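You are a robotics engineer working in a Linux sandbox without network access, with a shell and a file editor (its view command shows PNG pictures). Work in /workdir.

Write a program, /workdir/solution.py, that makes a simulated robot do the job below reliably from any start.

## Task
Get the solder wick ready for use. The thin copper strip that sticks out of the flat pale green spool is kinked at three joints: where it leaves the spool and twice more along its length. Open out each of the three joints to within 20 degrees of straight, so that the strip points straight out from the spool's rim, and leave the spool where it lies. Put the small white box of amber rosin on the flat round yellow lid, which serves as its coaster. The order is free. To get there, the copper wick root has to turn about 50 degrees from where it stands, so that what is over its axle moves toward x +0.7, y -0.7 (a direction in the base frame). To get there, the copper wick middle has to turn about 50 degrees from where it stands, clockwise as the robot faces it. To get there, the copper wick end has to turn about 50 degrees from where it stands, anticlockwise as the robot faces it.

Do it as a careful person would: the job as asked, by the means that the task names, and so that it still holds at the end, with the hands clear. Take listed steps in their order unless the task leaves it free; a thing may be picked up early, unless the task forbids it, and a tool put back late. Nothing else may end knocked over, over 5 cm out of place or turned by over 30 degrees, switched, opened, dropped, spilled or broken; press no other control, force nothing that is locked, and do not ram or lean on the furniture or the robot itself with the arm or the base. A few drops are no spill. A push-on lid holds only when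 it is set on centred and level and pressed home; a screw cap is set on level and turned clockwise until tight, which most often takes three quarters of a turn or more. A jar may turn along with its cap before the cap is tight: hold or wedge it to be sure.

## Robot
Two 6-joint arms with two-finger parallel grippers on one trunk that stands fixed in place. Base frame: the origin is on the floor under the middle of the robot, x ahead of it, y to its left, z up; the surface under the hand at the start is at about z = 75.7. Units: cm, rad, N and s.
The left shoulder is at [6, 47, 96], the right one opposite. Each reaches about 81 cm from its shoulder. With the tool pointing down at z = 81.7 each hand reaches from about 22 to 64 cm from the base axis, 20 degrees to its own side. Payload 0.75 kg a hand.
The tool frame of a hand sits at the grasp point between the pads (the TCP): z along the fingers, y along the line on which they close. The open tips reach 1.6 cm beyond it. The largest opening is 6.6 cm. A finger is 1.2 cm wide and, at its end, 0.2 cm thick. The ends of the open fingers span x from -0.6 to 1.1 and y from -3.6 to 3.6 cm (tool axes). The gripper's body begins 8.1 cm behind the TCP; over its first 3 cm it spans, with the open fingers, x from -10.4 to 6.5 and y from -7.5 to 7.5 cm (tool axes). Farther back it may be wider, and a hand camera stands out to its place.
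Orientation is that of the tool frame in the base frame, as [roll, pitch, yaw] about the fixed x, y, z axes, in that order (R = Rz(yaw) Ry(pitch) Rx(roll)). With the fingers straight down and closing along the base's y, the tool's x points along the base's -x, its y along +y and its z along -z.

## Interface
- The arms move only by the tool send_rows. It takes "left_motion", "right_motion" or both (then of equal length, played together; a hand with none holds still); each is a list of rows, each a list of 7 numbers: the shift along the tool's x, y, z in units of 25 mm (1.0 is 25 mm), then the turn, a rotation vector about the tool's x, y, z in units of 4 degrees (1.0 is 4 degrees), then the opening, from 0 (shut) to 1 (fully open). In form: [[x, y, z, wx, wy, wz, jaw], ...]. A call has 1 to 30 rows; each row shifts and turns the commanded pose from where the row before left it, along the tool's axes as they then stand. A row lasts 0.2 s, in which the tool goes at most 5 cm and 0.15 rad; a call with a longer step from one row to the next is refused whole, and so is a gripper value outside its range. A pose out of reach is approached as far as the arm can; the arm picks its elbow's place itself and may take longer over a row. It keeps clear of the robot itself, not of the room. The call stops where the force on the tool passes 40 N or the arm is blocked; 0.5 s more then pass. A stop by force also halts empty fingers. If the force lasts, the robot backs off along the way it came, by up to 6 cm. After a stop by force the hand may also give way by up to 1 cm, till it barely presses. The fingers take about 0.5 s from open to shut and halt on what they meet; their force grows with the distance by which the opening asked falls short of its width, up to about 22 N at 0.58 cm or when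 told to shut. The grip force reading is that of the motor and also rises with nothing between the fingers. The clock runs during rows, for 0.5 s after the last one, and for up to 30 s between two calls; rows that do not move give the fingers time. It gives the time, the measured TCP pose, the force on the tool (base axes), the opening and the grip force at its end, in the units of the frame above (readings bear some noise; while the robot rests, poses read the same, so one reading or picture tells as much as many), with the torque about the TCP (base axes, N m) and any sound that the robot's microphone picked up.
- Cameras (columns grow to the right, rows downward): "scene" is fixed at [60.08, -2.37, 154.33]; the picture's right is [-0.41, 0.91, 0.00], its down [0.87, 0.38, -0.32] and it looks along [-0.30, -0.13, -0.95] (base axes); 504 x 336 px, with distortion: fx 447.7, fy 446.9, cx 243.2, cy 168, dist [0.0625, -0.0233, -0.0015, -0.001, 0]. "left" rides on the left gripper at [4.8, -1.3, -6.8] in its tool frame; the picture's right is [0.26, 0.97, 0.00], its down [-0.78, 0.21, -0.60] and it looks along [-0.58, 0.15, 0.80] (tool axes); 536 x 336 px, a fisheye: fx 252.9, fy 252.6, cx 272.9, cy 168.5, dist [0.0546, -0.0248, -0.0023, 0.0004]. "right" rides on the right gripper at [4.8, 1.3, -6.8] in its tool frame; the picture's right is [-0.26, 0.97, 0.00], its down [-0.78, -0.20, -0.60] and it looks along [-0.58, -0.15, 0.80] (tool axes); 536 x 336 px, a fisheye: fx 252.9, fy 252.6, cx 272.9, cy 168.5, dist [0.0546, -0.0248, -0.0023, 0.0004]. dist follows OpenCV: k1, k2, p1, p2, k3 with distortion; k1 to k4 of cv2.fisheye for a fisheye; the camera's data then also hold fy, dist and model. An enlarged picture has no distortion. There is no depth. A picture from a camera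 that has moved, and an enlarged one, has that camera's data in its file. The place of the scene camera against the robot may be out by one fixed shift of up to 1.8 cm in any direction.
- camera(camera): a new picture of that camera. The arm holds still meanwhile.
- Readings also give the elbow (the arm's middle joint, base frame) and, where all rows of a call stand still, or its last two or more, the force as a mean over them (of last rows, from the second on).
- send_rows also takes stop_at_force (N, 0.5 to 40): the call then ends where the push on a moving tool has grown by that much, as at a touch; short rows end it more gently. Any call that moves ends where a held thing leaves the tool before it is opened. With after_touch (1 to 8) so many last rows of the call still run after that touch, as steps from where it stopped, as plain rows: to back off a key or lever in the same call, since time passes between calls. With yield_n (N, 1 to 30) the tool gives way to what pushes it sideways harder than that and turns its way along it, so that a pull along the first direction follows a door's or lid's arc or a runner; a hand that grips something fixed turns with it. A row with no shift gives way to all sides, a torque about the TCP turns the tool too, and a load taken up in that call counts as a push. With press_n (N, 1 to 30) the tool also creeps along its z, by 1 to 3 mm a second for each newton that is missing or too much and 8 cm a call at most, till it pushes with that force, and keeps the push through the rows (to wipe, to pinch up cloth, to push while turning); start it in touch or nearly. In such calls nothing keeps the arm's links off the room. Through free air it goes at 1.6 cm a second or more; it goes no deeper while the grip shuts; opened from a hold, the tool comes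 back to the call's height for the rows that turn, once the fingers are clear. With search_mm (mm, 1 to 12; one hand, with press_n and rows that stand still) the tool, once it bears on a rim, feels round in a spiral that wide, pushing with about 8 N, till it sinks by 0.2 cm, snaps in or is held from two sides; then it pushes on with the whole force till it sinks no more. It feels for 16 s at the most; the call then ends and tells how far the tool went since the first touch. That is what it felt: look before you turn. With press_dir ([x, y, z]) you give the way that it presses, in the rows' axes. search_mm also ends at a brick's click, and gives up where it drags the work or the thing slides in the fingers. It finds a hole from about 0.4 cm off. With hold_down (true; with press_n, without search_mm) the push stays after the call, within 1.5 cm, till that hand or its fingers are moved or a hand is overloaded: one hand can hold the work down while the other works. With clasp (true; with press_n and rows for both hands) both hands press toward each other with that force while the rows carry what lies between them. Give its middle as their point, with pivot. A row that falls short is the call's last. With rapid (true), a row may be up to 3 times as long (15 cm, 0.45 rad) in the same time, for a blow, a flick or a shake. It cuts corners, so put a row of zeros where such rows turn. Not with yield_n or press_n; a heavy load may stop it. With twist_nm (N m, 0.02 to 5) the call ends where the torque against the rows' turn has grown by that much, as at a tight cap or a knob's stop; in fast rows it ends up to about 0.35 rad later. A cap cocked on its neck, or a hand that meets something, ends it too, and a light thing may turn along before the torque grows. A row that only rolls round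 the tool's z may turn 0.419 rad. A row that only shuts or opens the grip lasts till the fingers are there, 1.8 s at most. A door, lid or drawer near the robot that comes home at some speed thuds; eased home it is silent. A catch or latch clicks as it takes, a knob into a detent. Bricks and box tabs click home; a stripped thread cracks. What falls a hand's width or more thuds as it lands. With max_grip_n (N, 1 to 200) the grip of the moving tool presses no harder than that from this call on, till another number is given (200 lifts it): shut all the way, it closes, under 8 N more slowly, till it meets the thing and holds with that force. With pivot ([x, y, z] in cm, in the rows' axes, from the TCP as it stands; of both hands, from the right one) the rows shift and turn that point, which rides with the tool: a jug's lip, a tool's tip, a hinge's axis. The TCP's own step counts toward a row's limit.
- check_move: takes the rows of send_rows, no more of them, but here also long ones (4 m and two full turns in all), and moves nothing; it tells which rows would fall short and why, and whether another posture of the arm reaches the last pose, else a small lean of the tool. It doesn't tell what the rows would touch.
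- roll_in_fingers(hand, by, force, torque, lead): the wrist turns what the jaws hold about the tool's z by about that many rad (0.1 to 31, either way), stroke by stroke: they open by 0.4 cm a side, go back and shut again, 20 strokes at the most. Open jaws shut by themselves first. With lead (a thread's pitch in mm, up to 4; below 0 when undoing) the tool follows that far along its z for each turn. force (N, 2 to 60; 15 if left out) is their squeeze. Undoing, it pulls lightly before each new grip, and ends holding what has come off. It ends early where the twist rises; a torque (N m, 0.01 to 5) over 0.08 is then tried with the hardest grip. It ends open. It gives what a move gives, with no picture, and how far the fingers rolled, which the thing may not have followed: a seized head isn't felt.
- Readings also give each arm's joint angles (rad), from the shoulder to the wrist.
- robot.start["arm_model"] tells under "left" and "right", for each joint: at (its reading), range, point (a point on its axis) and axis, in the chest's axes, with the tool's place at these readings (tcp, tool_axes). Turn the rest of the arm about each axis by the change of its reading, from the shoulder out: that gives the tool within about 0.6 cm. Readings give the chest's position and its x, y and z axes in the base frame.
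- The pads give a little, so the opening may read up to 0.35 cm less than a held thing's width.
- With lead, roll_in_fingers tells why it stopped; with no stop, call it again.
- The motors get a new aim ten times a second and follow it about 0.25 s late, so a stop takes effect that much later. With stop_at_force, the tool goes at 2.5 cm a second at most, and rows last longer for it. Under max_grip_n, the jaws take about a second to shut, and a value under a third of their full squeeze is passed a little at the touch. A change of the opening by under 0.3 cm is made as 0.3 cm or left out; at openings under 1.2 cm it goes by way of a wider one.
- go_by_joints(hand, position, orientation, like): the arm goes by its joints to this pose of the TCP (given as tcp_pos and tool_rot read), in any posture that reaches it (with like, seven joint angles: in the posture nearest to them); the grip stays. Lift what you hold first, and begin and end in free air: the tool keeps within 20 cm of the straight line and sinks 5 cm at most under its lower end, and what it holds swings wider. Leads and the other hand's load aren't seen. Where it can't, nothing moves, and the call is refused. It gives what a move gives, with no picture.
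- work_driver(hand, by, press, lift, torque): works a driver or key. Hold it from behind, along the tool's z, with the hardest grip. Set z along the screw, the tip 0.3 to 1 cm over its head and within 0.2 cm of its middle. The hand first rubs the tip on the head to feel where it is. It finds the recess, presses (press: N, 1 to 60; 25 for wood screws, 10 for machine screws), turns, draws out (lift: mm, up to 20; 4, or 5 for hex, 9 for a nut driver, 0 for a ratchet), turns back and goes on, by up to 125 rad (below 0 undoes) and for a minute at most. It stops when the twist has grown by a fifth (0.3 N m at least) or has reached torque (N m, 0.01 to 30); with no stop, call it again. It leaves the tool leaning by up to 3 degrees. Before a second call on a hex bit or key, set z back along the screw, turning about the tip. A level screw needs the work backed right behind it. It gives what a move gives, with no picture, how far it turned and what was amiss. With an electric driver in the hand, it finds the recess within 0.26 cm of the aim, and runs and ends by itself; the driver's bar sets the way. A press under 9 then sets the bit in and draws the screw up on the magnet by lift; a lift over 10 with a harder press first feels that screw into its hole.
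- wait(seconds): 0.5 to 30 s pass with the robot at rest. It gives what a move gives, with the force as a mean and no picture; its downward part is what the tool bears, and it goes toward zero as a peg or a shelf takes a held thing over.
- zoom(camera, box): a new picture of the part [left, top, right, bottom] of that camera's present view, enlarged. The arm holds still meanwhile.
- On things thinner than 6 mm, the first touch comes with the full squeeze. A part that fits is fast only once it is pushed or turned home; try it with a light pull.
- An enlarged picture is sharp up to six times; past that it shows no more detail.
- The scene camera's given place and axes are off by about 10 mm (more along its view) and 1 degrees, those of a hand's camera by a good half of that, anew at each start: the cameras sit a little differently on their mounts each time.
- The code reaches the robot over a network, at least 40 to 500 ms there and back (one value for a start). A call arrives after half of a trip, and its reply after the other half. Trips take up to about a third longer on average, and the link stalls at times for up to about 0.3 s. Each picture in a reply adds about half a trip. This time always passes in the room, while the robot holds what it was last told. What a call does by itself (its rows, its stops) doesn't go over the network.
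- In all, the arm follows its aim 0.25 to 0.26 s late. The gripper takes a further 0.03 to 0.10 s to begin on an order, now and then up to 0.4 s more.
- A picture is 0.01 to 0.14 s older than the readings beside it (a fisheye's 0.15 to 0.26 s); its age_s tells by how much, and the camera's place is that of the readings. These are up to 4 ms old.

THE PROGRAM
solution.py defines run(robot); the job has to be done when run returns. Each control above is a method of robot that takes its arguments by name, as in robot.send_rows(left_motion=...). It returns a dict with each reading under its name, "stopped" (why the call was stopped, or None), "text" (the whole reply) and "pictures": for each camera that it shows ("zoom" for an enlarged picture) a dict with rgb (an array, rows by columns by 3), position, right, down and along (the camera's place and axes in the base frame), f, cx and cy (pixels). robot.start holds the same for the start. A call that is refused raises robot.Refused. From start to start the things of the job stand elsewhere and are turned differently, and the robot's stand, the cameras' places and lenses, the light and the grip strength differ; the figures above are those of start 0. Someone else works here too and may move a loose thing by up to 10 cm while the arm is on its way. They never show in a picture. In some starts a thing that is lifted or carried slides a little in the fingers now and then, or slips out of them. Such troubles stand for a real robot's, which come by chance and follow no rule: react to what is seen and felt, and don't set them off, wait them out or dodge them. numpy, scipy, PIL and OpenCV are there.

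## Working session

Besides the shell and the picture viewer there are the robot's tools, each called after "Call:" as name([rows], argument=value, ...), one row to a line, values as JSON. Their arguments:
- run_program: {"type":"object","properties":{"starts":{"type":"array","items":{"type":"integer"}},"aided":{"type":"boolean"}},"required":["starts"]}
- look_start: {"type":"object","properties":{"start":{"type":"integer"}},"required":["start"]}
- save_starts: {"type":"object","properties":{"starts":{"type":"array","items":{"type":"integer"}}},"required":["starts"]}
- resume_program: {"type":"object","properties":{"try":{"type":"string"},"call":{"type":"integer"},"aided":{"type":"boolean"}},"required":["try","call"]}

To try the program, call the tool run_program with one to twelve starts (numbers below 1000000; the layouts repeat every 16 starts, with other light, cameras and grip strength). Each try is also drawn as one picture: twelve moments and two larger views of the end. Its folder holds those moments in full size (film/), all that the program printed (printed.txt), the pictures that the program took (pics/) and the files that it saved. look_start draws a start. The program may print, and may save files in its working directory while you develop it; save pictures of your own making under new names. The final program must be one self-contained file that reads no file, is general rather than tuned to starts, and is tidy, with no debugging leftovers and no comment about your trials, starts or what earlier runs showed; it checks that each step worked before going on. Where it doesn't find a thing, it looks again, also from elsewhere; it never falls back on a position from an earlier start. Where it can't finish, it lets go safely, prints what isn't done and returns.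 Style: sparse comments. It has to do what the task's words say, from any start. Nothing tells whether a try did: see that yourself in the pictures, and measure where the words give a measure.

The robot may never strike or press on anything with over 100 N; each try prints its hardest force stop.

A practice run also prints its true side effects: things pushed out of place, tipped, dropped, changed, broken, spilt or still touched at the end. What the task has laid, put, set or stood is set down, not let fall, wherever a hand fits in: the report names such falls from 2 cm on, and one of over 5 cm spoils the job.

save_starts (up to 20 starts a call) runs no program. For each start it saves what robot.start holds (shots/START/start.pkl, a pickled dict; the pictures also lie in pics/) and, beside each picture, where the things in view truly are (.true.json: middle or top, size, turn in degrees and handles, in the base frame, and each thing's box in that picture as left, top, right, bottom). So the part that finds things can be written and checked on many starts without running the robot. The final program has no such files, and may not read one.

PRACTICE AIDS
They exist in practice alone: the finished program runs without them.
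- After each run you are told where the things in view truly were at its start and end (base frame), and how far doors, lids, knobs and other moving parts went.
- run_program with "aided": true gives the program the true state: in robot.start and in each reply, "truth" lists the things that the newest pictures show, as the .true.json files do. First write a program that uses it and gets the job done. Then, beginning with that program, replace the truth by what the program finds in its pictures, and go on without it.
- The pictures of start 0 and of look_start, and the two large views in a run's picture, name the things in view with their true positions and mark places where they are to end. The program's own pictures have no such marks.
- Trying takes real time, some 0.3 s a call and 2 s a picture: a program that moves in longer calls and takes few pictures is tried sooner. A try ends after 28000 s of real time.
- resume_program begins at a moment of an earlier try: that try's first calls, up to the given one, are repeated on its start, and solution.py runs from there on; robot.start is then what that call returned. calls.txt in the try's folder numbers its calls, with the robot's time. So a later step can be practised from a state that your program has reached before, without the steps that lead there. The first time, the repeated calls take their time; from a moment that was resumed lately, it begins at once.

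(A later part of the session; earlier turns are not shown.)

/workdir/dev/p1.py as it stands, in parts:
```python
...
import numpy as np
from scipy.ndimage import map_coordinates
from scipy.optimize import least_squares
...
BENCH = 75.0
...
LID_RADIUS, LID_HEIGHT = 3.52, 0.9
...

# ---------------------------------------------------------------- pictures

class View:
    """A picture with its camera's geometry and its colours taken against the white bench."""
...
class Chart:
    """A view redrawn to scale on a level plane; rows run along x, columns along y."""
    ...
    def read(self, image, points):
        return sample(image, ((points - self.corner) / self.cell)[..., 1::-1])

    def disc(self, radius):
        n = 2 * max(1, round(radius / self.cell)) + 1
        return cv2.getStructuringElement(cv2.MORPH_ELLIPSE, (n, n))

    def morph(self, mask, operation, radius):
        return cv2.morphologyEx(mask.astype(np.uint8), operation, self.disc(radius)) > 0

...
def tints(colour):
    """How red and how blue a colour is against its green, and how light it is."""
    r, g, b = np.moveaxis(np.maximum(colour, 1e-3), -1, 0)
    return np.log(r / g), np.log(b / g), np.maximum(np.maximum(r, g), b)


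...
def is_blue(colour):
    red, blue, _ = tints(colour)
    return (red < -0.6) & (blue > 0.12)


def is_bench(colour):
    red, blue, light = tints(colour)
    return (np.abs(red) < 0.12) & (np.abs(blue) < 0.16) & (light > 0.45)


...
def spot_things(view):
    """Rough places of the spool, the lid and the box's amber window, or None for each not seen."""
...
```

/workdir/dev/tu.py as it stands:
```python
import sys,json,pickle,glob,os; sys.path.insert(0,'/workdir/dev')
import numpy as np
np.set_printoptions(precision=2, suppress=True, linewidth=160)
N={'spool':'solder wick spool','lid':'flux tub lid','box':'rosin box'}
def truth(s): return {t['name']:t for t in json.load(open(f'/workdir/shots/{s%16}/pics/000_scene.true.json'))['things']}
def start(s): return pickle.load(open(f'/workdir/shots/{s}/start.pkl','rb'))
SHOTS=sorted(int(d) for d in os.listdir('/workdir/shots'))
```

View /tmp/a.png

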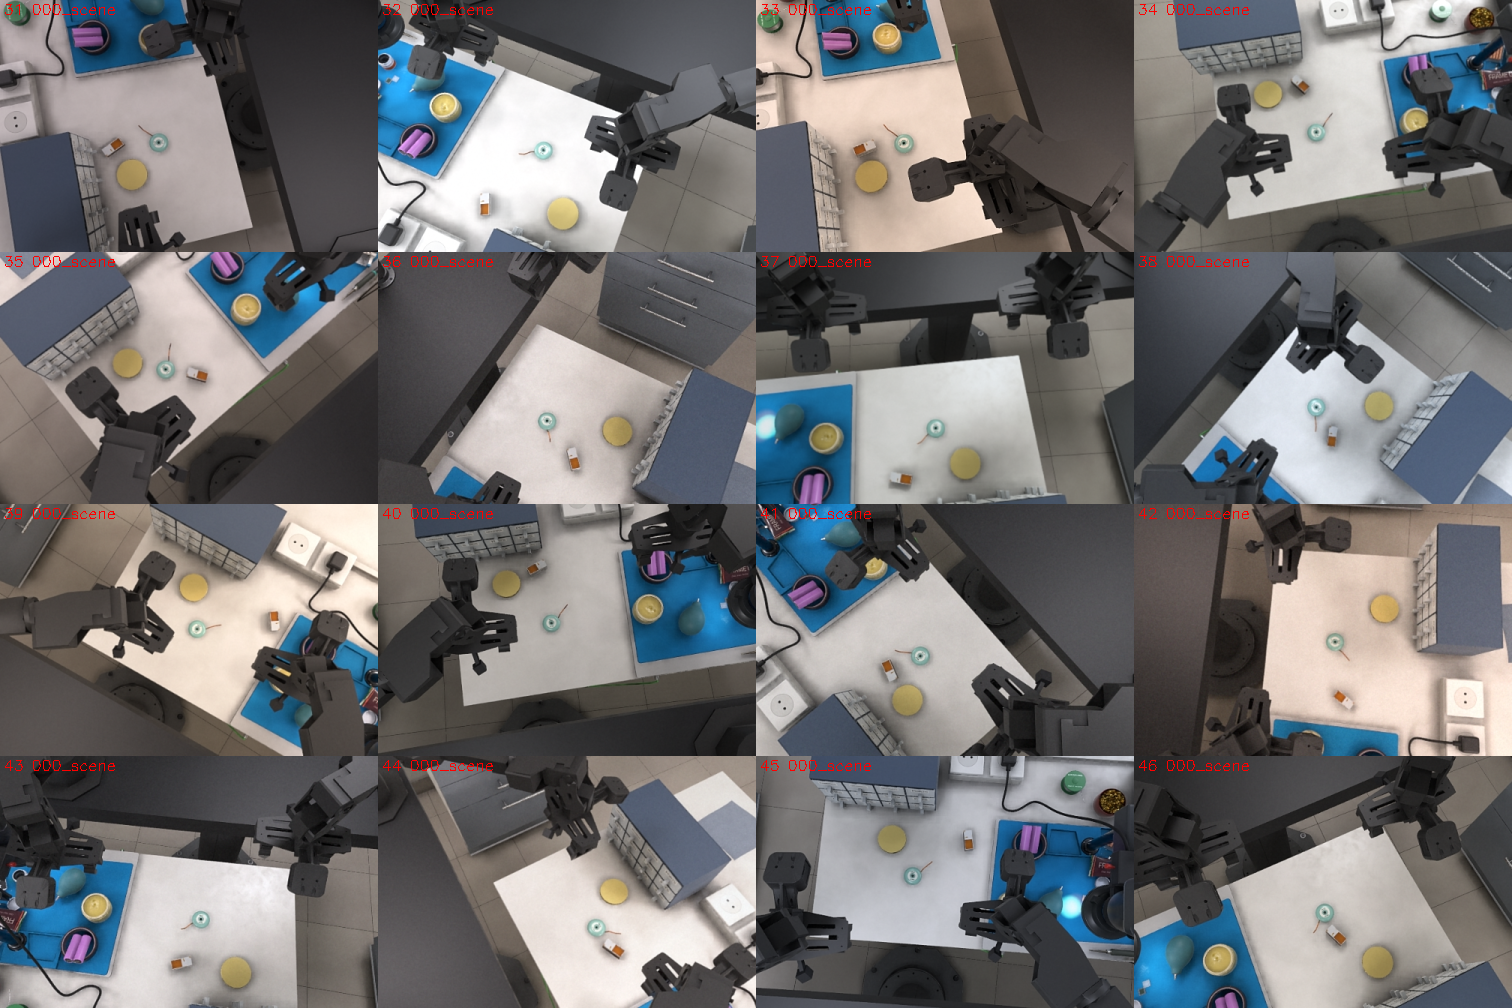

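```bash
cd /workdir; cat > dev/p2.py <<'EOF'


# ---------------------------------------------------------------- room

CABINET_HEIGHT, HANDLE_LENGTH, CLUTTER_HEIGHT, MAT_HEIGHT = 14.5, 1.2, 7.0, 1.1


def find_fixtures(view, things):
    """Chart of the bench, and the footprint and height of the cabinet, the mat and what is on it."""
    chart = Chart(view, (47, 0, BENCH), (37, 50), 0.25)
    x, y = chart.points[..., 0], chart.points[..., 1]
    blue = chart.morph(is_blue(chart.colour), cv2.MORPH_OPEN, 0.5)
    side = np.sign(np.median(y[blue]) - things["spool"][1]) if blue.sum() > 200 else 0
    mat = side * y > np.percentile(side * y[blue], 0.3) if side else np.zeros_like(blue)
    clutter = chart.morph(mat & ~blue, cv2.MORPH_OPEN, 1.0)
    mat = chart.morph(mat, cv2.MORPH_DILATE, 1.3)

    _, tint, light = tints(chart.colour)
    line = cv2.morphologyEx(light, cv2.MORPH_BLACKHAT, chart.disc(0.6)) > 0.13
    busy = (line | (light < 0.4) | (tint > 0.17)) & ~chart.morph(~chart.seen, cv2.MORPH_DILATE, 0.5)
    bare = chart.morph(is_bench(chart.colour) & (light > 0.7) & ~busy, cv2.MORPH_OPEN, 1.0)
    for name, radius in (("spool", 7.8), ("lid", 4.4), ("box", 4.3)):
        near = np.hypot(x - things[name][0], y - things[name][1]) < radius
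        busy &= ~near
        bare |= near
    beyond = x > things["lid"][0] + LID_RADIUS
    first = np.where(busy & beyond, x, np.inf).min(0)
    sight = np.where(chart.seen, x, -np.inf).max(0)
    open_to = (bare & ~beyond & (x > things["lid"][0] - 6)).sum(0) > 16
    known = np.flatnonzero(open_to & ~mat.any(0) & np.isfinite(first))
    front = sight + 2
    if len(known) > 8:
        fronts = percentile_filter(first[known], 30, size=17)
        nearest = fronts[np.abs(np.arange(len(first))[:, None] - known).argmin(1)]
        front = np.where(open_to & ~np.isfinite(first), np.maximum(nearest, sight), nearest)
    cabinet = (x > front - HANDLE_LENGTH) & ~mat
    return chart, [(cabinet, CABINET_HEIGHT), (clutter, CLUTTER_HEIGHT), (mat, MAT_HEIGHT)]
EOF
sed -i 's/import map_coordinates/import map_coordinates, percentile_filter/' dev/p1.py
cat > dev/t2.py <<'EOF'
from tu import *
exec(''.join(open(f'/workdir/dev/p{i}.py').read() for i in (1,2)))
CAB={0:(26.3,10),1:(22.8,5.6),2:(26.3,10.1),3:(21.4,5.6),4:(30.6,5.6),5:(23.3,5.6),6:(26.3,9.8),7:(23.2,5.6),8:(26.3,9.6),9:(23.3,5.6),10:(26.3,9),11:(26.3,9.2),12:(23.4,5.6),13:(23.3,5.6),14:(30.1,5.6),15:(22,5.6)}
ims=[]
for s in SHOTS:
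    v=View(start(s)['pictures']['scene']); f=spot_things(v)
    ch,obs=find_fixtures(v,f)
    im=np.clip(ch.colour*200,0,255).astype(np.uint8)[:,:,::-1].copy()
    for (m,h),c in zip(obs,((0,0,255),(0,255,255),(0,255,0))):
        cv2.drawContours(im,cv2.findContours(m.astype(np.uint8),cv2.RETR_LIST,cv2.CHAIN_APPROX_NONE)[0],-1,c,1)
    hx,hy=f['spool'][0]+CAB[s%16][0]-7,f['spool'][1]+CAB[s%16][1]
    x=ch.points[...,0]; y=ch.points[0,:,1]; fr=np.where(obs[0][0],x,99).min(0)
    sel=(y>hy-8)&(y<hy+8); e=fr[sel]-hx
    print(s,'%.1f %.1f %.1f'%(e.min(),np.median(e),e.max()),end=' | ')
    cv2.line(im,tuple(((np.array([hy-10.1,hx])-ch.corner[1::-1])/ch.cell).astype(int)),tuple(((np.array([hy+16.9,hx])-ch.corner[1::-1])/ch.cell).astype(int)),(255,0,255),1)
    im=im[80:260,40:340].copy(); cv2.putText(im,str(s),(2,14),0,.5,(0,0,255)); ims.append(im)
ims=ims[:25] if len(sys.argv)<2 else [ims[SHOTS.index(int(a))] for a in sys.argv[1:]]
ims+= [ims[0]*0]*(-len(ims)%5)
cv2.imwrite('/tmp/a.png',np.vstack([np.hstack(ims[i:i+5]) for i in range(0,len(ims),5)]))
EOF
cd dev; python3 t2.py
```

```text
0 0.7 0.7 1.0 | 1 0.2 1.7 2.0 | 2 -0.6 2.1 2.1 | 3 -0.4 2.4 2.6 | 4 -0.3 1.2 4.7 | 5 0.1 1.4 2.4 | 6 0.0 1.0 4.3 | 7 -0.9 -0.0 2.1 | 8 -0.8 -0.8 2.7 | 9 -0.5 0.0 0.8 | 10 1.8 2.0 2.0 | 11 -1.4 -0.9 -0.7 | 12 -0.2 0.3 2.8 | 13 -0.7 -0.7 -0.4 | 14 -0.5 -0.5 2.5 | 15 -0.7 -0.7 -0.5 | 16 0.4 0.6 0.6 | 17 0.8 0.8 1.0 | 18 -1.3 0.4 1.2 | 19 0.4 0.4 0.7 | 21 0.9 3.2 3.2 | 22 0.2 1.2 2.0 | 23 -0.8 -0.5 -0.5 | 24 -1.1 -0.8 -0.1 | 25 -0.7 0.3 19.8 | 26 0.6 0.8 0.8 | 27 -0.5 0.0 2.0 | 28 -0.3 -0.3 2.4 | 29 0.7 3.2 3.5 | 30 -1.2 -0.9 2.8 | 31 -4.5 2.7 4.5 | 32 -0.7 -0.7 0.8 | 33 0.9 1.7 4.4 | 34 -1.0 -0.5 2.5 | 35 1.1 2.1 2.1 | 36 -0.6 0.9 2.1 | 37 -1.1 -0.3 0.7 | 38 -0.6 1.8 3.4 | 39 -0.9 -0.9 -0.7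 | 40 -5.0 -1.0 2.0 | 41 -0.8 -0.5 3.7 | 42 0.2 1.2 17.9 | 43 0.1 0.9 1.8 | 44 -1.5 -1.2 1.8 | 45 0.8 1.6 3.6 | 46 -0.8 0.2 2.5 | 47 -0.1 2.2 2.2 | 48 -0.6 -0.3 3.9 | 49 0.1 0.6 1.3 | 50 -1.0 0.0 3.3 | 51 -0.6 -0.3 2.7 | 52 0.2 2.5 5.0 | 53 0.1 0.2 2.8 | 54 -0.6 1.2 2.7 | 55 -0.2 -0.2 3.3 | 
```

View /tmp/a.png

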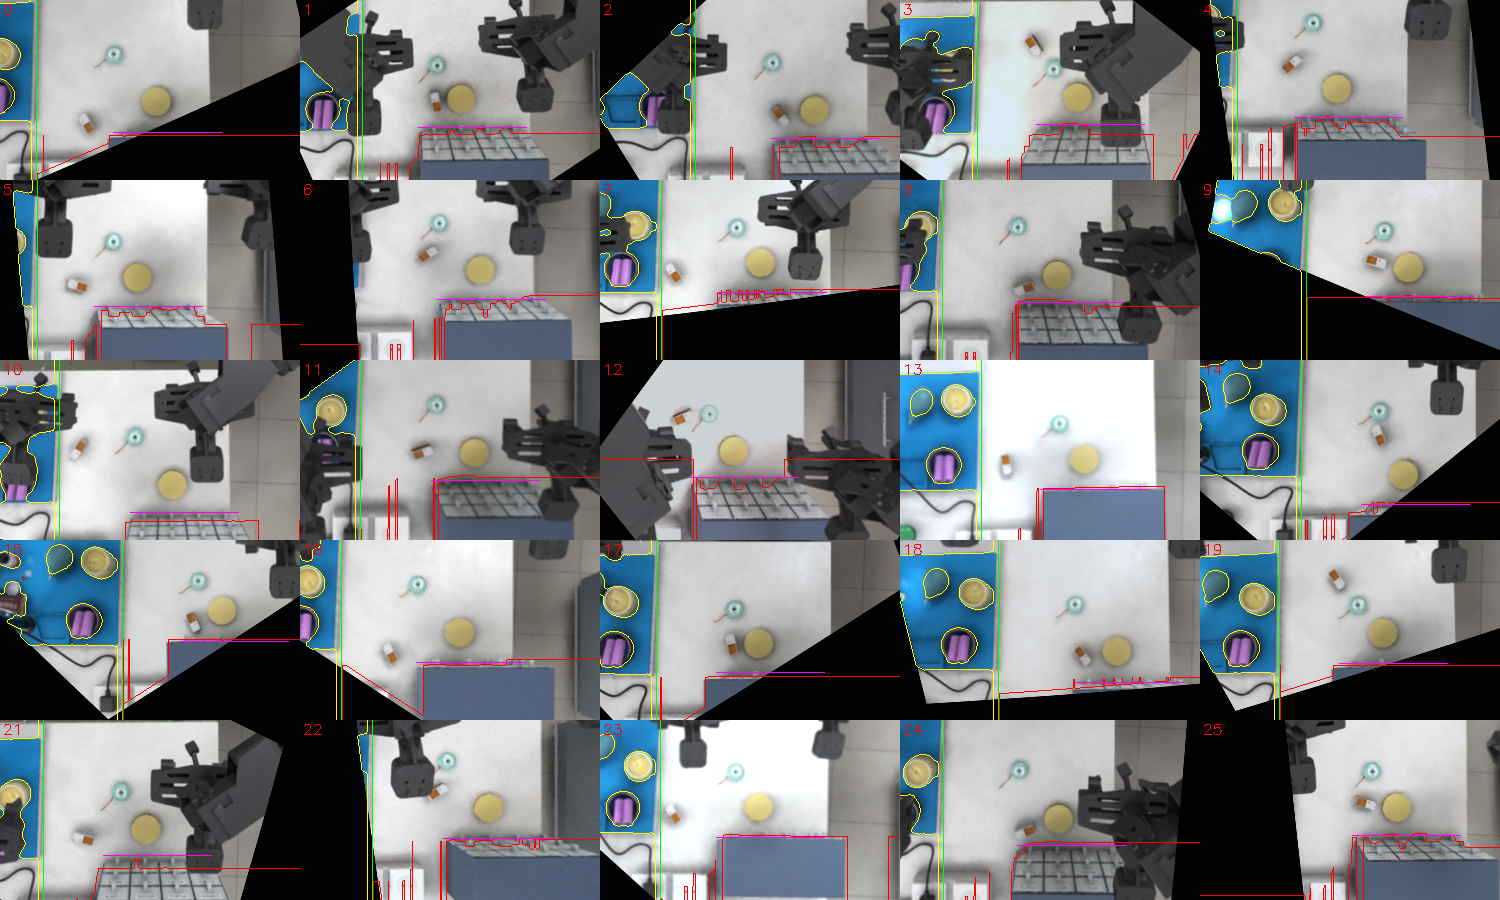

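```bash
cd /workdir; ls; ls dev runs; cat dev/lib0.py; cat dev/p1.py
```

```text
dev
pics
runs
shots
solution.py
start0
dev:
e1.py
e2.py
e3.py
e4.py
e5.py
lib0.py
mont.py
p1.py
p2.py
t1.py
t2.py
tl.py
tu.py

runs:
002_start0
003_start0
004_start0
005_start13
006_start0
006_start12
006_start14
006_start15
006_start3
006_start7
import numpy as np, cv2, pickle
from scipy.spatial.transform import Rotation as Rot
np.set_printoptions(precision=2, suppress=True, linewidth=160)

def pose(r, h):
    return np.array(r[h+'_tcp_pos'], float), Rot.from_euler('xyz', r[h+'_tool_rot']).as_matrix()

def project(p, X):
    d = np.atleast_2d(X) - p['position']
    c = np.stack([d@p['right'], d@p['down'], d@p['along']], 1)
    k = p.get('dist'); m = p.get('model')
    x, y = c[:,0]/c[:,2], c[:,1]/c[:,2]
    if m == 'fisheye':
        r = np.hypot(c[:,0], c[:,1]); th = np.arctan2(r, c[:,2])
        td = th*(1+k[0]*th**2+k[1]*th**4+k[2]*th**6+k[3]*th**8)
        x, y = c[:,0]/r*td, c[:,1]/r*td
    elif m == 'radial':
        r2 = x*x+y*y; s = 1+k[0]*r2+k[1]*r2**2+k[4]*r2**3
        x, y = x*s+2*k[2]*x*y+k[3]*(r2+2*x*x), y*s+k[2]*(r2+2*y*y)+2*k[3]*x*y
    return np.stack([p['f']*x+p['cx'], p.get('fy', p['f'])*y+p['cy']], 1)

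def down(yaw, pitch=0., roll=0.):
    R0 = np.diag([-1., 1, -1])
    return Rot.from_euler('z', yaw, degrees=True).as_matrix() @ Rot.from_euler('yx', [pitch, roll], degrees=True).as_matrix() @ R0

class Arm:
    def __init__(s, robot, h):
        s.robot, s.h = robot, h
        s.p, s.R = pose(robot.start, h); s.jaw = 1.0; s.last = robot.start
    def rows(s, p, R, jaw, step=2.5, astep=0.12):
        rv = Rot.from_matrix(s.R.T@R).as_rotvec()
        n = int(max(1, np.ceil(np.linalg.norm(p-s.p)/step), np.ceil(np.linalg.norm(rv)/astep)))
        out = []; Rk = s.R
        for i in range(n):
            out.append([*(Rk.T@(p-s.p)/n/2.5), *(np.degrees(rv/n)/4), jaw])
            Rk = Rk@Rot.from_rotvec(rv/n).as_matrix()
        return [[float(v) for v in r] for r in out]
    def go(s, p=None, R=None, jaw=None, step=2.5, hold=0, **kw):
        p = s.p if p is None else np.array(p, float); R = s.R if R is None else R
        s.jaw = s.jaw if jaw is None else jaw
        rows = s.rows(p, R, s.jaw, step) + [[0]*6+[s.jaw]]*hold
        for i in range(0, len(rows), 30):
            r = s.robot.send_rows(**{s.h+'_motion': rows[i:i+30]}, **kw)
        s.p, s.R, s.last = p, R, r
        q, Q = pose(r, s.h)
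        print(s.h, 't', r['clock'], 'cmd', p, 'err', q-p, 'rot', np.degrees(Rot.from_matrix(Q@R.T).as_rotvec()), 'F', r[s.h+'_contact_force'], 'w', r[s.h+'_grip_width'], r['stopped'])
        return r

def thing(r, name):
    tr = r['truth']
    if isinstance(tr, dict): tr = tr.get('things', tr)
    for t in tr:
        if t['name'] == name: return t

def rays(p, uv):
    uv = np.atleast_2d(np.asarray(uv, float))
    xy = (uv-[p['cx'], p['cy']])/[p['f'], p.get('fy', p['f'])]
    m = p.get('model')
    if m == 'fisheye':
        k = p['dist']; td = np.maximum(np.hypot(*xy.T), 1e-9); th = td.copy()
        for _ in range(8):
            th = td/(1+k[0]*th**2+k[1]*th**4+k[2]*th**6+k[3]*th**8)
        c = np.column_stack([xy*(np.sin(th)/td)[:,None], np.cos(th)])
    else:
        if m == 'radial':
            xy = cv2.undistortPoints(xy[:,None], np.eye(3), np.asarray(p['dist'], float))[:,0]
        c = np.column_stack([xy, np.ones(len(xy))])
    d = c@np.array([p['right'], p['down'], p['along']])
    return d/np.linalg.norm(d, axis=1)[:,None]

def on_plane(p, uv, z):
    d = rays(p, uv)
    return p['position']+d*((z-p['position'][2])/d[:,2])[:,None]

def wick(r):
    out = []
    for n in ('copper wick root','copper wick middle','copper wick end'):
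        t = thing(r, n); out.append(None if t is None else (t['now'], t['pivot']))
    t = thing(r, 'solder wick spool')
    return out, t and (t['centre'], t['yaw'], t['tilt'])
"""Presses the solder wick's strip flat and stands the rosin box on the yellow lid.

Lengths are in cm and angles in degrees, in the base frame, unless said otherwise.
"""
import itertools

import cv2
import numpy as np
from scipy.ndimage import map_coordinates, percentile_filter
from scipy.optimize import least_squares
from scipy.spatial.transform import Rotation

BENCH = 75.0
UP = np.array([0.0, 0.0, 1.0])

SPOOL_RADIUS, SPOOL_HEIGHT = 2.25, 0.8
LABEL_RADII = (1.235, 0.68)
STRIP_ROOT = np.array([2.13, -0.5, 0.3])
STRIP_LENGTHS = (1.6, 1.6, 1.7)
LID_RADIUS, LID_HEIGHT = 3.52, 0.9
BOX_SIZE = np.array([4.8, 2.0, 2.2])
WINDOW = (0.05, 2.3, 0.88)


class Trouble(Exception):
    """A step did not work out; the job goes on from a fresh look."""


def turn(axis, angle):
    return Rotation.from_euler(axis, angle, degrees=True).as_matrix()


def heading(angle):
    return np.array([np.cos(np.radians(angle)), np.sin(np.radians(angle)), 0.0])


def bearing(vector):
    return np.degrees(np.arctan2(vector[1], vector[0]))


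def wrap(angle, period=360.0):
    return (angle + period / 2) % period - period / 2


def apart(a, b):
    return float(np.hypot(a[0] - b[0], a[1] - b[1]))


def ring(radius, count):
    a = np.linspace(0, 2 * np.pi, count, endpoint=False)
    return radius * np.column_stack([np.cos(a), np.sin(a), 0 * a])


# ---------------------------------------------------------------- pictures

class View:
    """A picture with its camera's geometry and its colours taken against the white bench."""

    def __init__(self, picture, shift=0.0):
        self.rgb = np.asarray(picture["rgb"])
        self.at = np.asarray(picture["position"], float) + shift
        self.axes = np.array([picture[k] for k in ("right", "down", "along")], float)
        self.focal = np.array([picture["f"], picture.get("fy", picture["f"])], float)
        self.middle = np.array([picture["cx"], picture["cy"]], float)
        self.model = picture.get("model")
        self.dist = np.asarray(picture.get("dist", ()), float)
        smooth = cv2.GaussianBlur(self.rgb.astype(np.float32), (0, 0), 0.8) + 4
        flat = smooth[::3, ::3].reshape(-1, 3)
        pale = flat[flat.min(1) > 0.62 * flat.max(1)]
        pale = pale[pale.sum(1) >= np.percentile(pale.sum(1), 60)] if len(pale) else flat
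        self.colour = (smooth / np.median(pale, axis=0)).astype(np.float32)

    def pixels(self, points):
        c = (np.asarray(points, float) - self.at) @ self.axes.T
        depth = np.maximum(c[..., 2], 1e-3)
        x, y = c[..., 0] / depth, c[..., 1] / depth
        k, r2 = self.dist, x * x + y * y
        if self.model == "fisheye":
            r = np.sqrt(r2) + 1e-9
            t = np.arctan(r)
            s = t * (1 + k[0] * t**2 + k[1] * t**4 + k[2] * t**6 + k[3] * t**8) / r
            x, y = x * s, y * s
        elif len(k):
            r2 = np.minimum(r2, 1.5)
            s = 1 + k[0] * r2 + k[1] * r2**2 + k[4] * r2**3
            x, y = (x * s + 2 * k[2] * x * y + k[3] * (r2 + 2 * x * x),
                    y * s + 2 * k[3] * x * y + k[2] * (r2 + 2 * y * y))
        return np.stack([x, y], -1) * self.focal + self.middle

    def shows(self, points):
        uv = self.pixels(points)
        return np.all((uv >= 1) & (uv <= np.array(self.rgb.shape[1::-1]) - 2), axis=-1)

    def scale(self, point):
        """Pixels per cm at that point."""
        return self.focal[0] / max((point - self.at) @ self.axes[2], 1.0)

    def level_with(self, point, z):
        """The point at height z on the line of sight through the given one."""
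        return self.at + (point - self.at) * (z - self.at[2]) / (point[2] - self.at[2])


class Chart:
    """A view redrawn to scale on a level plane; rows run along x, columns along y."""

    def __init__(self, view, centre, half, cell):
        self.cell = cell
        self.corner = np.asarray(centre, float) - [*np.broadcast_to(half, 2), 0]
        size = np.round(2 * np.broadcast_to(half, 2) / cell).astype(int) + 1
        self.points = self.place(np.moveaxis(np.indices(size), 0, -1))
        uv = view.pixels(self.points).astype(np.float32)
        self.seen = view.shows(self.points)
        self.colour = cv2.remap(view.colour, uv[..., 0], uv[..., 1], cv2.INTER_LINEAR,
                                borderValue=(0.01, 0.01, 0.01))

    def place(self, index):
        index = np.asarray(index, float)
        return self.corner + self.cell * np.concatenate([index, 0 * index[..., :1]], -1)

    def read(self, image, points):
        return sample(image, ((points - self.corner) / self.cell)[..., 1::-1])

    def disc(self, radius):
        n = 2 * max(1, round(radius / self.cell)) + 1
        return cv2.getStructuringElement(cv2.MORPH_ELLIPSE, (n, n))

    def morph(self, mask, operation, radius):
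        return cv2.morphologyEx(mask.astype(np.uint8), operation, self.disc(radius)) > 0

    def blobs(self, mask, least, most):
        """Middle, area and mask of each patch whose area (cm²) lies between the limits."""
        count, labels, stats, middles = cv2.connectedComponentsWithStats(mask.astype(np.uint8))
        areas = stats[:, cv2.CC_STAT_AREA] * self.cell**2
        return [(self.place(middles[i][::-1]), areas[i], labels == i)
                for i in range(1, count) if least <= areas[i] <= most]


def sample(image, uv):
    """Values of a one- or three-channel image between its pixels."""
    if image.ndim == 3:
        return np.stack([sample(image[..., c], uv) for c in range(3)], -1)
    return map_coordinates(image.astype(np.float32, copy=False), [uv[..., 1], uv[..., 0]],
                           order=1, mode="nearest")


def tints(colour):
    """How red and how blue a colour is against its green, and how light it is."""
    r, g, b = np.moveaxis(np.maximum(colour, 1e-3), -1, 0)
    return np.log(r / g), np.log(b / g), np.maximum(np.maximum(r, g), b)


def is_green(colour):
    red, blue, light = tints(colour)
    return (red < -0.12) & (blue < 0.1 - 0.1 * red) & (blue > 0.75 * red) & (light > 0.35)


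def is_yellow(colour):
    red, blue, light = tints(colour)
    return (blue < -0.27) & (red > -0.1) & (red < -0.42 * blue) & (light > 0.35)


def is_amber(colour):
    red, blue, light = tints(colour)
    return (red > 0.3) & (blue < -0.4) & (light > 0.25)


def is_copper(colour):
    red, blue, light = tints(colour)
    return (red > 0.13) & (red - blue > 0.25) & (red > -0.42 * blue) & (light > 0.16)


def is_blue(colour):
    red, blue, _ = tints(colour)
    return (red < -0.6) & (blue > 0.12)


def is_bench(colour):
    red, blue, light = tints(colour)
    return (np.abs(red) < 0.12) & (np.abs(blue) < 0.16) & (light > 0.45)


def filled(mask):
    outlines, _ = cv2.findContours(mask.astype(np.uint8), cv2.RETR_EXTERNAL, cv2.CHAIN_APPROX_NONE)
    return cv2.drawContours(np.zeros(mask.shape, np.uint8), outlines, -1, 1, -1) > 0


def spot_things(view):
    """Rough places of the spool, the lid and the box's amber window, or None for each not seen."""
    chart = Chart(view, (47, 0, BENCH + 1), (25, 42), 0.15)
    colour = chart.colour
    bench, blue = is_bench(colour), is_blue(colour)

    def best(candidates, radius, area):
        scored = []
        for middle, size, flaw in candidates:
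            round_it = middle + ring(radius, 24)
            flaw += abs(np.log(size / area)) + 3 * chart.read(blue, round_it).mean()
            flaw += 1 - chart.read(bench, round_it).mean()
            scored.append((flaw, middle))
        flaw, middle = min(scored, key=lambda s: s[0], default=(np.inf, None))
        return middle if flaw < 1.3 else None

    green = is_green(colour)
    spools = [(middle, size, 3 * abs(green[mask].mean() - 0.78)) for middle, size, mask
              in chart.blobs(filled(chart.morph(green, cv2.MORPH_CLOSE, 0.3)), 8, 30)]
    yellow = chart.morph(is_yellow(colour), cv2.MORPH_OPEN, 0.45)
    lids = [(middle, size, 5 * colour[chart.morph(mask, cv2.MORPH_ERODE, 0.6)][:, 2].std())
            for middle, size, mask in chart.blobs(yellow, 18, 75)]
    amber = chart.morph(is_amber(colour), cv2.MORPH_OPEN, 0.45)
    windows = [(middle, size, 0) for middle, size, _ in chart.blobs(amber, 1.3, 10)]
    return {"spool": best(spools, 3.2, 16), "lid": best(lids, 4.8, 40), "box": best(windows, 2.4, 3.8)}
```

```bash
cd /workdir; cat dev/p2.py; cat dev/t2.py; cat dev/tu.py; cat dev/tl.py; cat dev/mont.py; cat dev/e5.py; cat dev/e4.py
```

```text
# ---------------------------------------------------------------- room

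CABINET_HEIGHT, HANDLE_LENGTH, CLUTTER_HEIGHT, MAT_HEIGHT = 14.5, 1.2, 7.0, 1.1


def find_fixtures(view, things):
    """Chart of the bench, and the footprint and height of the cabinet, the mat and what is on it."""
    chart = Chart(view, (47, 0, BENCH), (37, 50), 0.25)
    x, y = chart.points[..., 0], chart.points[..., 1]
    blue = chart.morph(is_blue(chart.colour), cv2.MORPH_OPEN, 0.5)
    side = np.sign(np.median(y[blue]) - things["spool"][1]) if blue.sum() > 200 else 0
    mat = side * y > np.percentile(side * y[blue], 0.3) if side else np.zeros_like(blue)
    clutter = chart.morph(mat & ~blue, cv2.MORPH_OPEN, 1.0)
    mat = chart.morph(mat, cv2.MORPH_DILATE, 1.3)

    _, tint, light = tints(chart.colour)
    line = cv2.morphologyEx(light, cv2.MORPH_BLACKHAT, chart.disc(0.6)) > 0.13
    busy = (line | (light < 0.4) | (tint > 0.17)) & ~chart.morph(~chart.seen, cv2.MORPH_DILATE, 0.5)
    bare = chart.morph(is_bench(chart.colour) & (light > 0.7) & ~busy, cv2.MORPH_OPEN, 1.0)
    for name, radius in (("spool", 7.8), ("lid", 4.4), ("box", 4.3)):
        near = np.hypot(x - things[name][0], y - things[name][1]) < radius
        busy &= ~near
        bare |= near
    beyond = x > things["lid"][0] + LID_RADIUS
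    first = np.where(busy & beyond, x, np.inf).min(0)
    sight = np.where(chart.seen, x, -np.inf).max(0)
    open_to = (bare & ~beyond & (x > things["lid"][0] - 6)).sum(0) > 16
    known = np.flatnonzero(open_to & ~mat.any(0) & np.isfinite(first))
    front = sight + 2
    if len(known) > 8:
        fronts = percentile_filter(first[known], 30, size=17)
        nearest = fronts[np.abs(np.arange(len(first))[:, None] - known).argmin(1)]
        front = np.where(open_to & ~np.isfinite(first), np.maximum(nearest, sight), nearest)
    cabinet = (x > front - HANDLE_LENGTH) & ~mat
    return chart, [(cabinet, CABINET_HEIGHT), (clutter, CLUTTER_HEIGHT), (mat, MAT_HEIGHT)]
from tu import *
exec(''.join(open(f'/workdir/dev/p{i}.py').read() for i in (1,2)))
CAB={0:(26.3,10),1:(22.8,5.6),2:(26.3,10.1),3:(21.4,5.6),4:(30.6,5.6),5:(23.3,5.6),6:(26.3,9.8),7:(23.2,5.6),8:(26.3,9.6),9:(23.3,5.6),10:(26.3,9),11:(26.3,9.2),12:(23.4,5.6),13:(23.3,5.6),14:(30.1,5.6),15:(22,5.6)}
ims=[]
for s in SHOTS:
    v=View(start(s)['pictures']['scene']); f=spot_things(v)
    ch,obs=find_fixtures(v,f)
    im=np.clip(ch.colour*200,0,255).astype(np.uint8)[:,:,::-1].copy()
    for (m,h),c in zip(obs,((0,0,255),(0,255,255),(0,255,0))):
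        cv2.drawContours(im,cv2.findContours(m.astype(np.uint8),cv2.RETR_LIST,cv2.CHAIN_APPROX_NONE)[0],-1,c,1)
    hx,hy=f['spool'][0]+CAB[s%16][0]-7,f['spool'][1]+CAB[s%16][1]
    x=ch.points[...,0]; y=ch.points[0,:,1]; fr=np.where(obs[0][0],x,99).min(0)
    sel=(y>hy-8)&(y<hy+8); e=fr[sel]-hx
    print(s,'%.1f %.1f %.1f'%(e.min(),np.median(e),e.max()),end=' | ')
    cv2.line(im,tuple(((np.array([hy-10.1,hx])-ch.corner[1::-1])/ch.cell).astype(int)),tuple(((np.array([hy+16.9,hx])-ch.corner[1::-1])/ch.cell).astype(int)),(255,0,255),1)
    im=im[80:260,40:340].copy(); cv2.putText(im,str(s),(2,14),0,.5,(0,0,255)); ims.append(im)
ims=ims[:25] if len(sys.argv)<2 else [ims[SHOTS.index(int(a))] for a in sys.argv[1:]]
ims+= [ims[0]*0]*(-len(ims)%5)
cv2.imwrite('/tmp/a.png',np.vstack([np.hstack(ims[i:i+5]) for i in range(0,len(ims),5)]))
import sys,json,pickle,glob,os; sys.path.insert(0,'/workdir/dev')
import numpy as np
np.set_printoptions(precision=2, suppress=True, linewidth=160)
N={'spool':'solder wick spool','lid':'flux tub lid','box':'rosin box'}
def truth(s): return {t['name']:t for t in json.load(open(f'/workdir/shots/{s%16}/pics/000_scene.true.json'))['things']}
def start(s): return pickle.load(open(f'/workdir/shots/{s}/start.pkl','rb'))
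SHOTS=sorted(int(d) for d in os.listdir('/workdir/shots'))
import sys; sys.path.insert(0,'/workdir/dev')
from lib0 import *
import json
def load(f):
    p=json.load(open(f+'.json'))
    p={k:(np.array(v) if isinstance(v,list) else v) for k,v in p.items()}
    p['rgb']=cv2.imread(f+'.png')[:,:,::-1].copy(); return p
if __name__=='__main__':
  for n,uv in [('007_right',(318,53)),('009_right',(320,101)),('012_right',(320,96)),('014_right',(323,105)),('018_right',(256,61))]:
    p=load('/workdir/runs/002_start0/pics/'+n)
    print(n,on_plane(p,uv,75.7), p['position'])
  p=load('/workdir/runs/002_start0/pics/014_right')
  print(p)
  # fingertip in nominal camera
  A=np.array([[-0.26, 0.97, 0.00],[-0.78, -0.20, -0.60],[-0.58, -0.15, 0.80]])
  q=dict(p,position=np.array([4.8,1.3,-6.8]),right=A[0],down=A[1],along=A[2])
  for uv in [(251,141),(175,160),(185,177),(338,121),(340,143)]:
    print(uv,on_plane(q,uv,1.6))
import sys, cv2, numpy as np
# mont.py out cols scale files...
out, cols, sc = sys.argv[1], int(sys.argv[2]), float(sys.argv[3])
ims=[]
for f in sys.argv[4:]:
    im=cv2.imread(f)
    if im is None: continue
    im=cv2.resize(im,None,fx=sc,fy=sc,interpolation=cv2.INTER_AREA if sc<1 else cv2.INTER_CUBIC)
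    p=f.split('/'); lab=(p[-3].split('_')[-1]+' ' if len(p)>2 else '')+p[-1][:-4]
    cv2.putText(im,lab,(3,14),0,0.5,(0,0,255),1); ims.append(im)
H=max(i.shape[0] for i in ims); W=max(i.shape[1] for i in ims)
rows=(len(ims)+cols-1)//cols
M=np.zeros((rows*H,cols*W,3),np.uint8)
for k,i in enumerate(ims): M[k//cols*H:k//cols*H+i.shape[0],k%cols*W:k%cols*W+i.shape[1]]=i
cv2.imwrite(out,M)
def both(robot, L, R, pl, Rl, pr, Rr):
    a, b = L.rows(np.array(pl,float), Rl, L.jaw), R.rows(np.array(pr,float), Rr, R.jaw)
    n = max(len(a), len(b)); a += [[0]*6+[L.jaw]]*(n-len(a)); b += [[0]*6+[R.jaw]]*(n-len(b))
    r = robot.send_rows(left_motion=a, right_motion=b)
    L.p, L.R, R.p, R.R = np.array(pl,float), Rl, np.array(pr,float), Rr; L.last = R.last = r
    print(r['stopped'], r['left_tcp_pos'], r['right_tcp_pos'])
    return r
def run(robot):
    s = robot.start
    L, R = Arm(robot,'left'), Arm(robot,'right')
    log = {'truth': s['truth']}
    both(robot, L, R, [15,17,103], down(0), [15,-17,103], down(0))
    r = robot.camera(camera='scene'); sc = r['pictures']['scene']; log['scene'] = sc; log['truth2'] = r['truth']
    for n, half in (('solder wick spool', 7.5), ('rosin box', 5), ('flux tub lid', 5.5)):
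        t = thing(r, n) or thing(s, n)
        c = np.array(t['centre'])
        uv = project(sc, c)[0]; h = max(28, half*sc['f']/np.linalg.norm(c-sc['position']))
        b = [max(0,int(uv[0]-h*1.5)), max(0,int(uv[1]-h)), min(504,int(uv[0]+h*1.5)), min(336,int(uv[1]+h))]
        log[n] = robot.zoom(camera='scene', box=b)['pictures']['zoom']
    sp = np.array(thing(s,'solder wick spool')['centre'])
    for A, sg in ((L,1),(R,-1)):
        A.go([34, sp[1]+3*sg-2, 88], down(0))
        r = robot.zoom(camera=A.h, box=[140,60,410,220]); log[A.h+'_open'] = r
        A.go(jaw=0, hold=3)
        r = robot.zoom(camera=A.h, box=[200,80,340,200]); log[A.h+'_shut'] = r
        A.go([15,17*sg,103], jaw=1)
    pickle.dump(log, open('log.pkl','wb'))
def frame(z, x):
    z = np.array(z,float); z/=np.linalg.norm(z); x = np.array(x,float); x-=z*(x@z); x/=np.linalg.norm(x)
    return np.column_stack([x, np.cross(z,x), z])
def run(robot):
    s = robot.start
    sc = s['pictures']['scene']
    L, R = Arm(robot,'left'), Arm(robot,'right')
    log = []
    def shot(A, half=60):
        q,Q = pose(A.last,A.h)
        uv = project(sc, q-Q[:,2]*10)[0]
        b = [max(0,int(uv[0]-half*1.5)), max(0,int(uv[1]-half)), min(504,int(uv[0]+half*1.5)), min(336,int(uv[1]+half))]
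        r = robot.zoom(camera='scene', box=b)
        log.append((q,Q,r['pictures']['zoom']))
    L.go([35,25,105], down(0))
    L.go([42,8,105], frame([0,-1,0],[-1,0,0]))
    shot(L,75); robot.camera(camera='left')
    L.go(jaw=0); shot(L,75)
    L.go([42,8,105], frame([0,-1,0],[0,0,-1]), jaw=1)
    shot(L,75); robot.camera(camera='left')
    L.go([42,8,115], frame([0,-1,0.3],[0,0,-1]), jaw=1)
    robot.camera(camera='left')
    L.go([22,8,115], frame([0,-1,0.3],[0,0,-1]), jaw=1)
    robot.camera(camera='left')
    robot.camera(camera='scene')
    try: print(robot.check_move(right_motion=[[-20,0,0,0,0,0,1]]))
    except Exception as e: print(e)
    pickle.dump(log, open('log.pkl','wb'))
```

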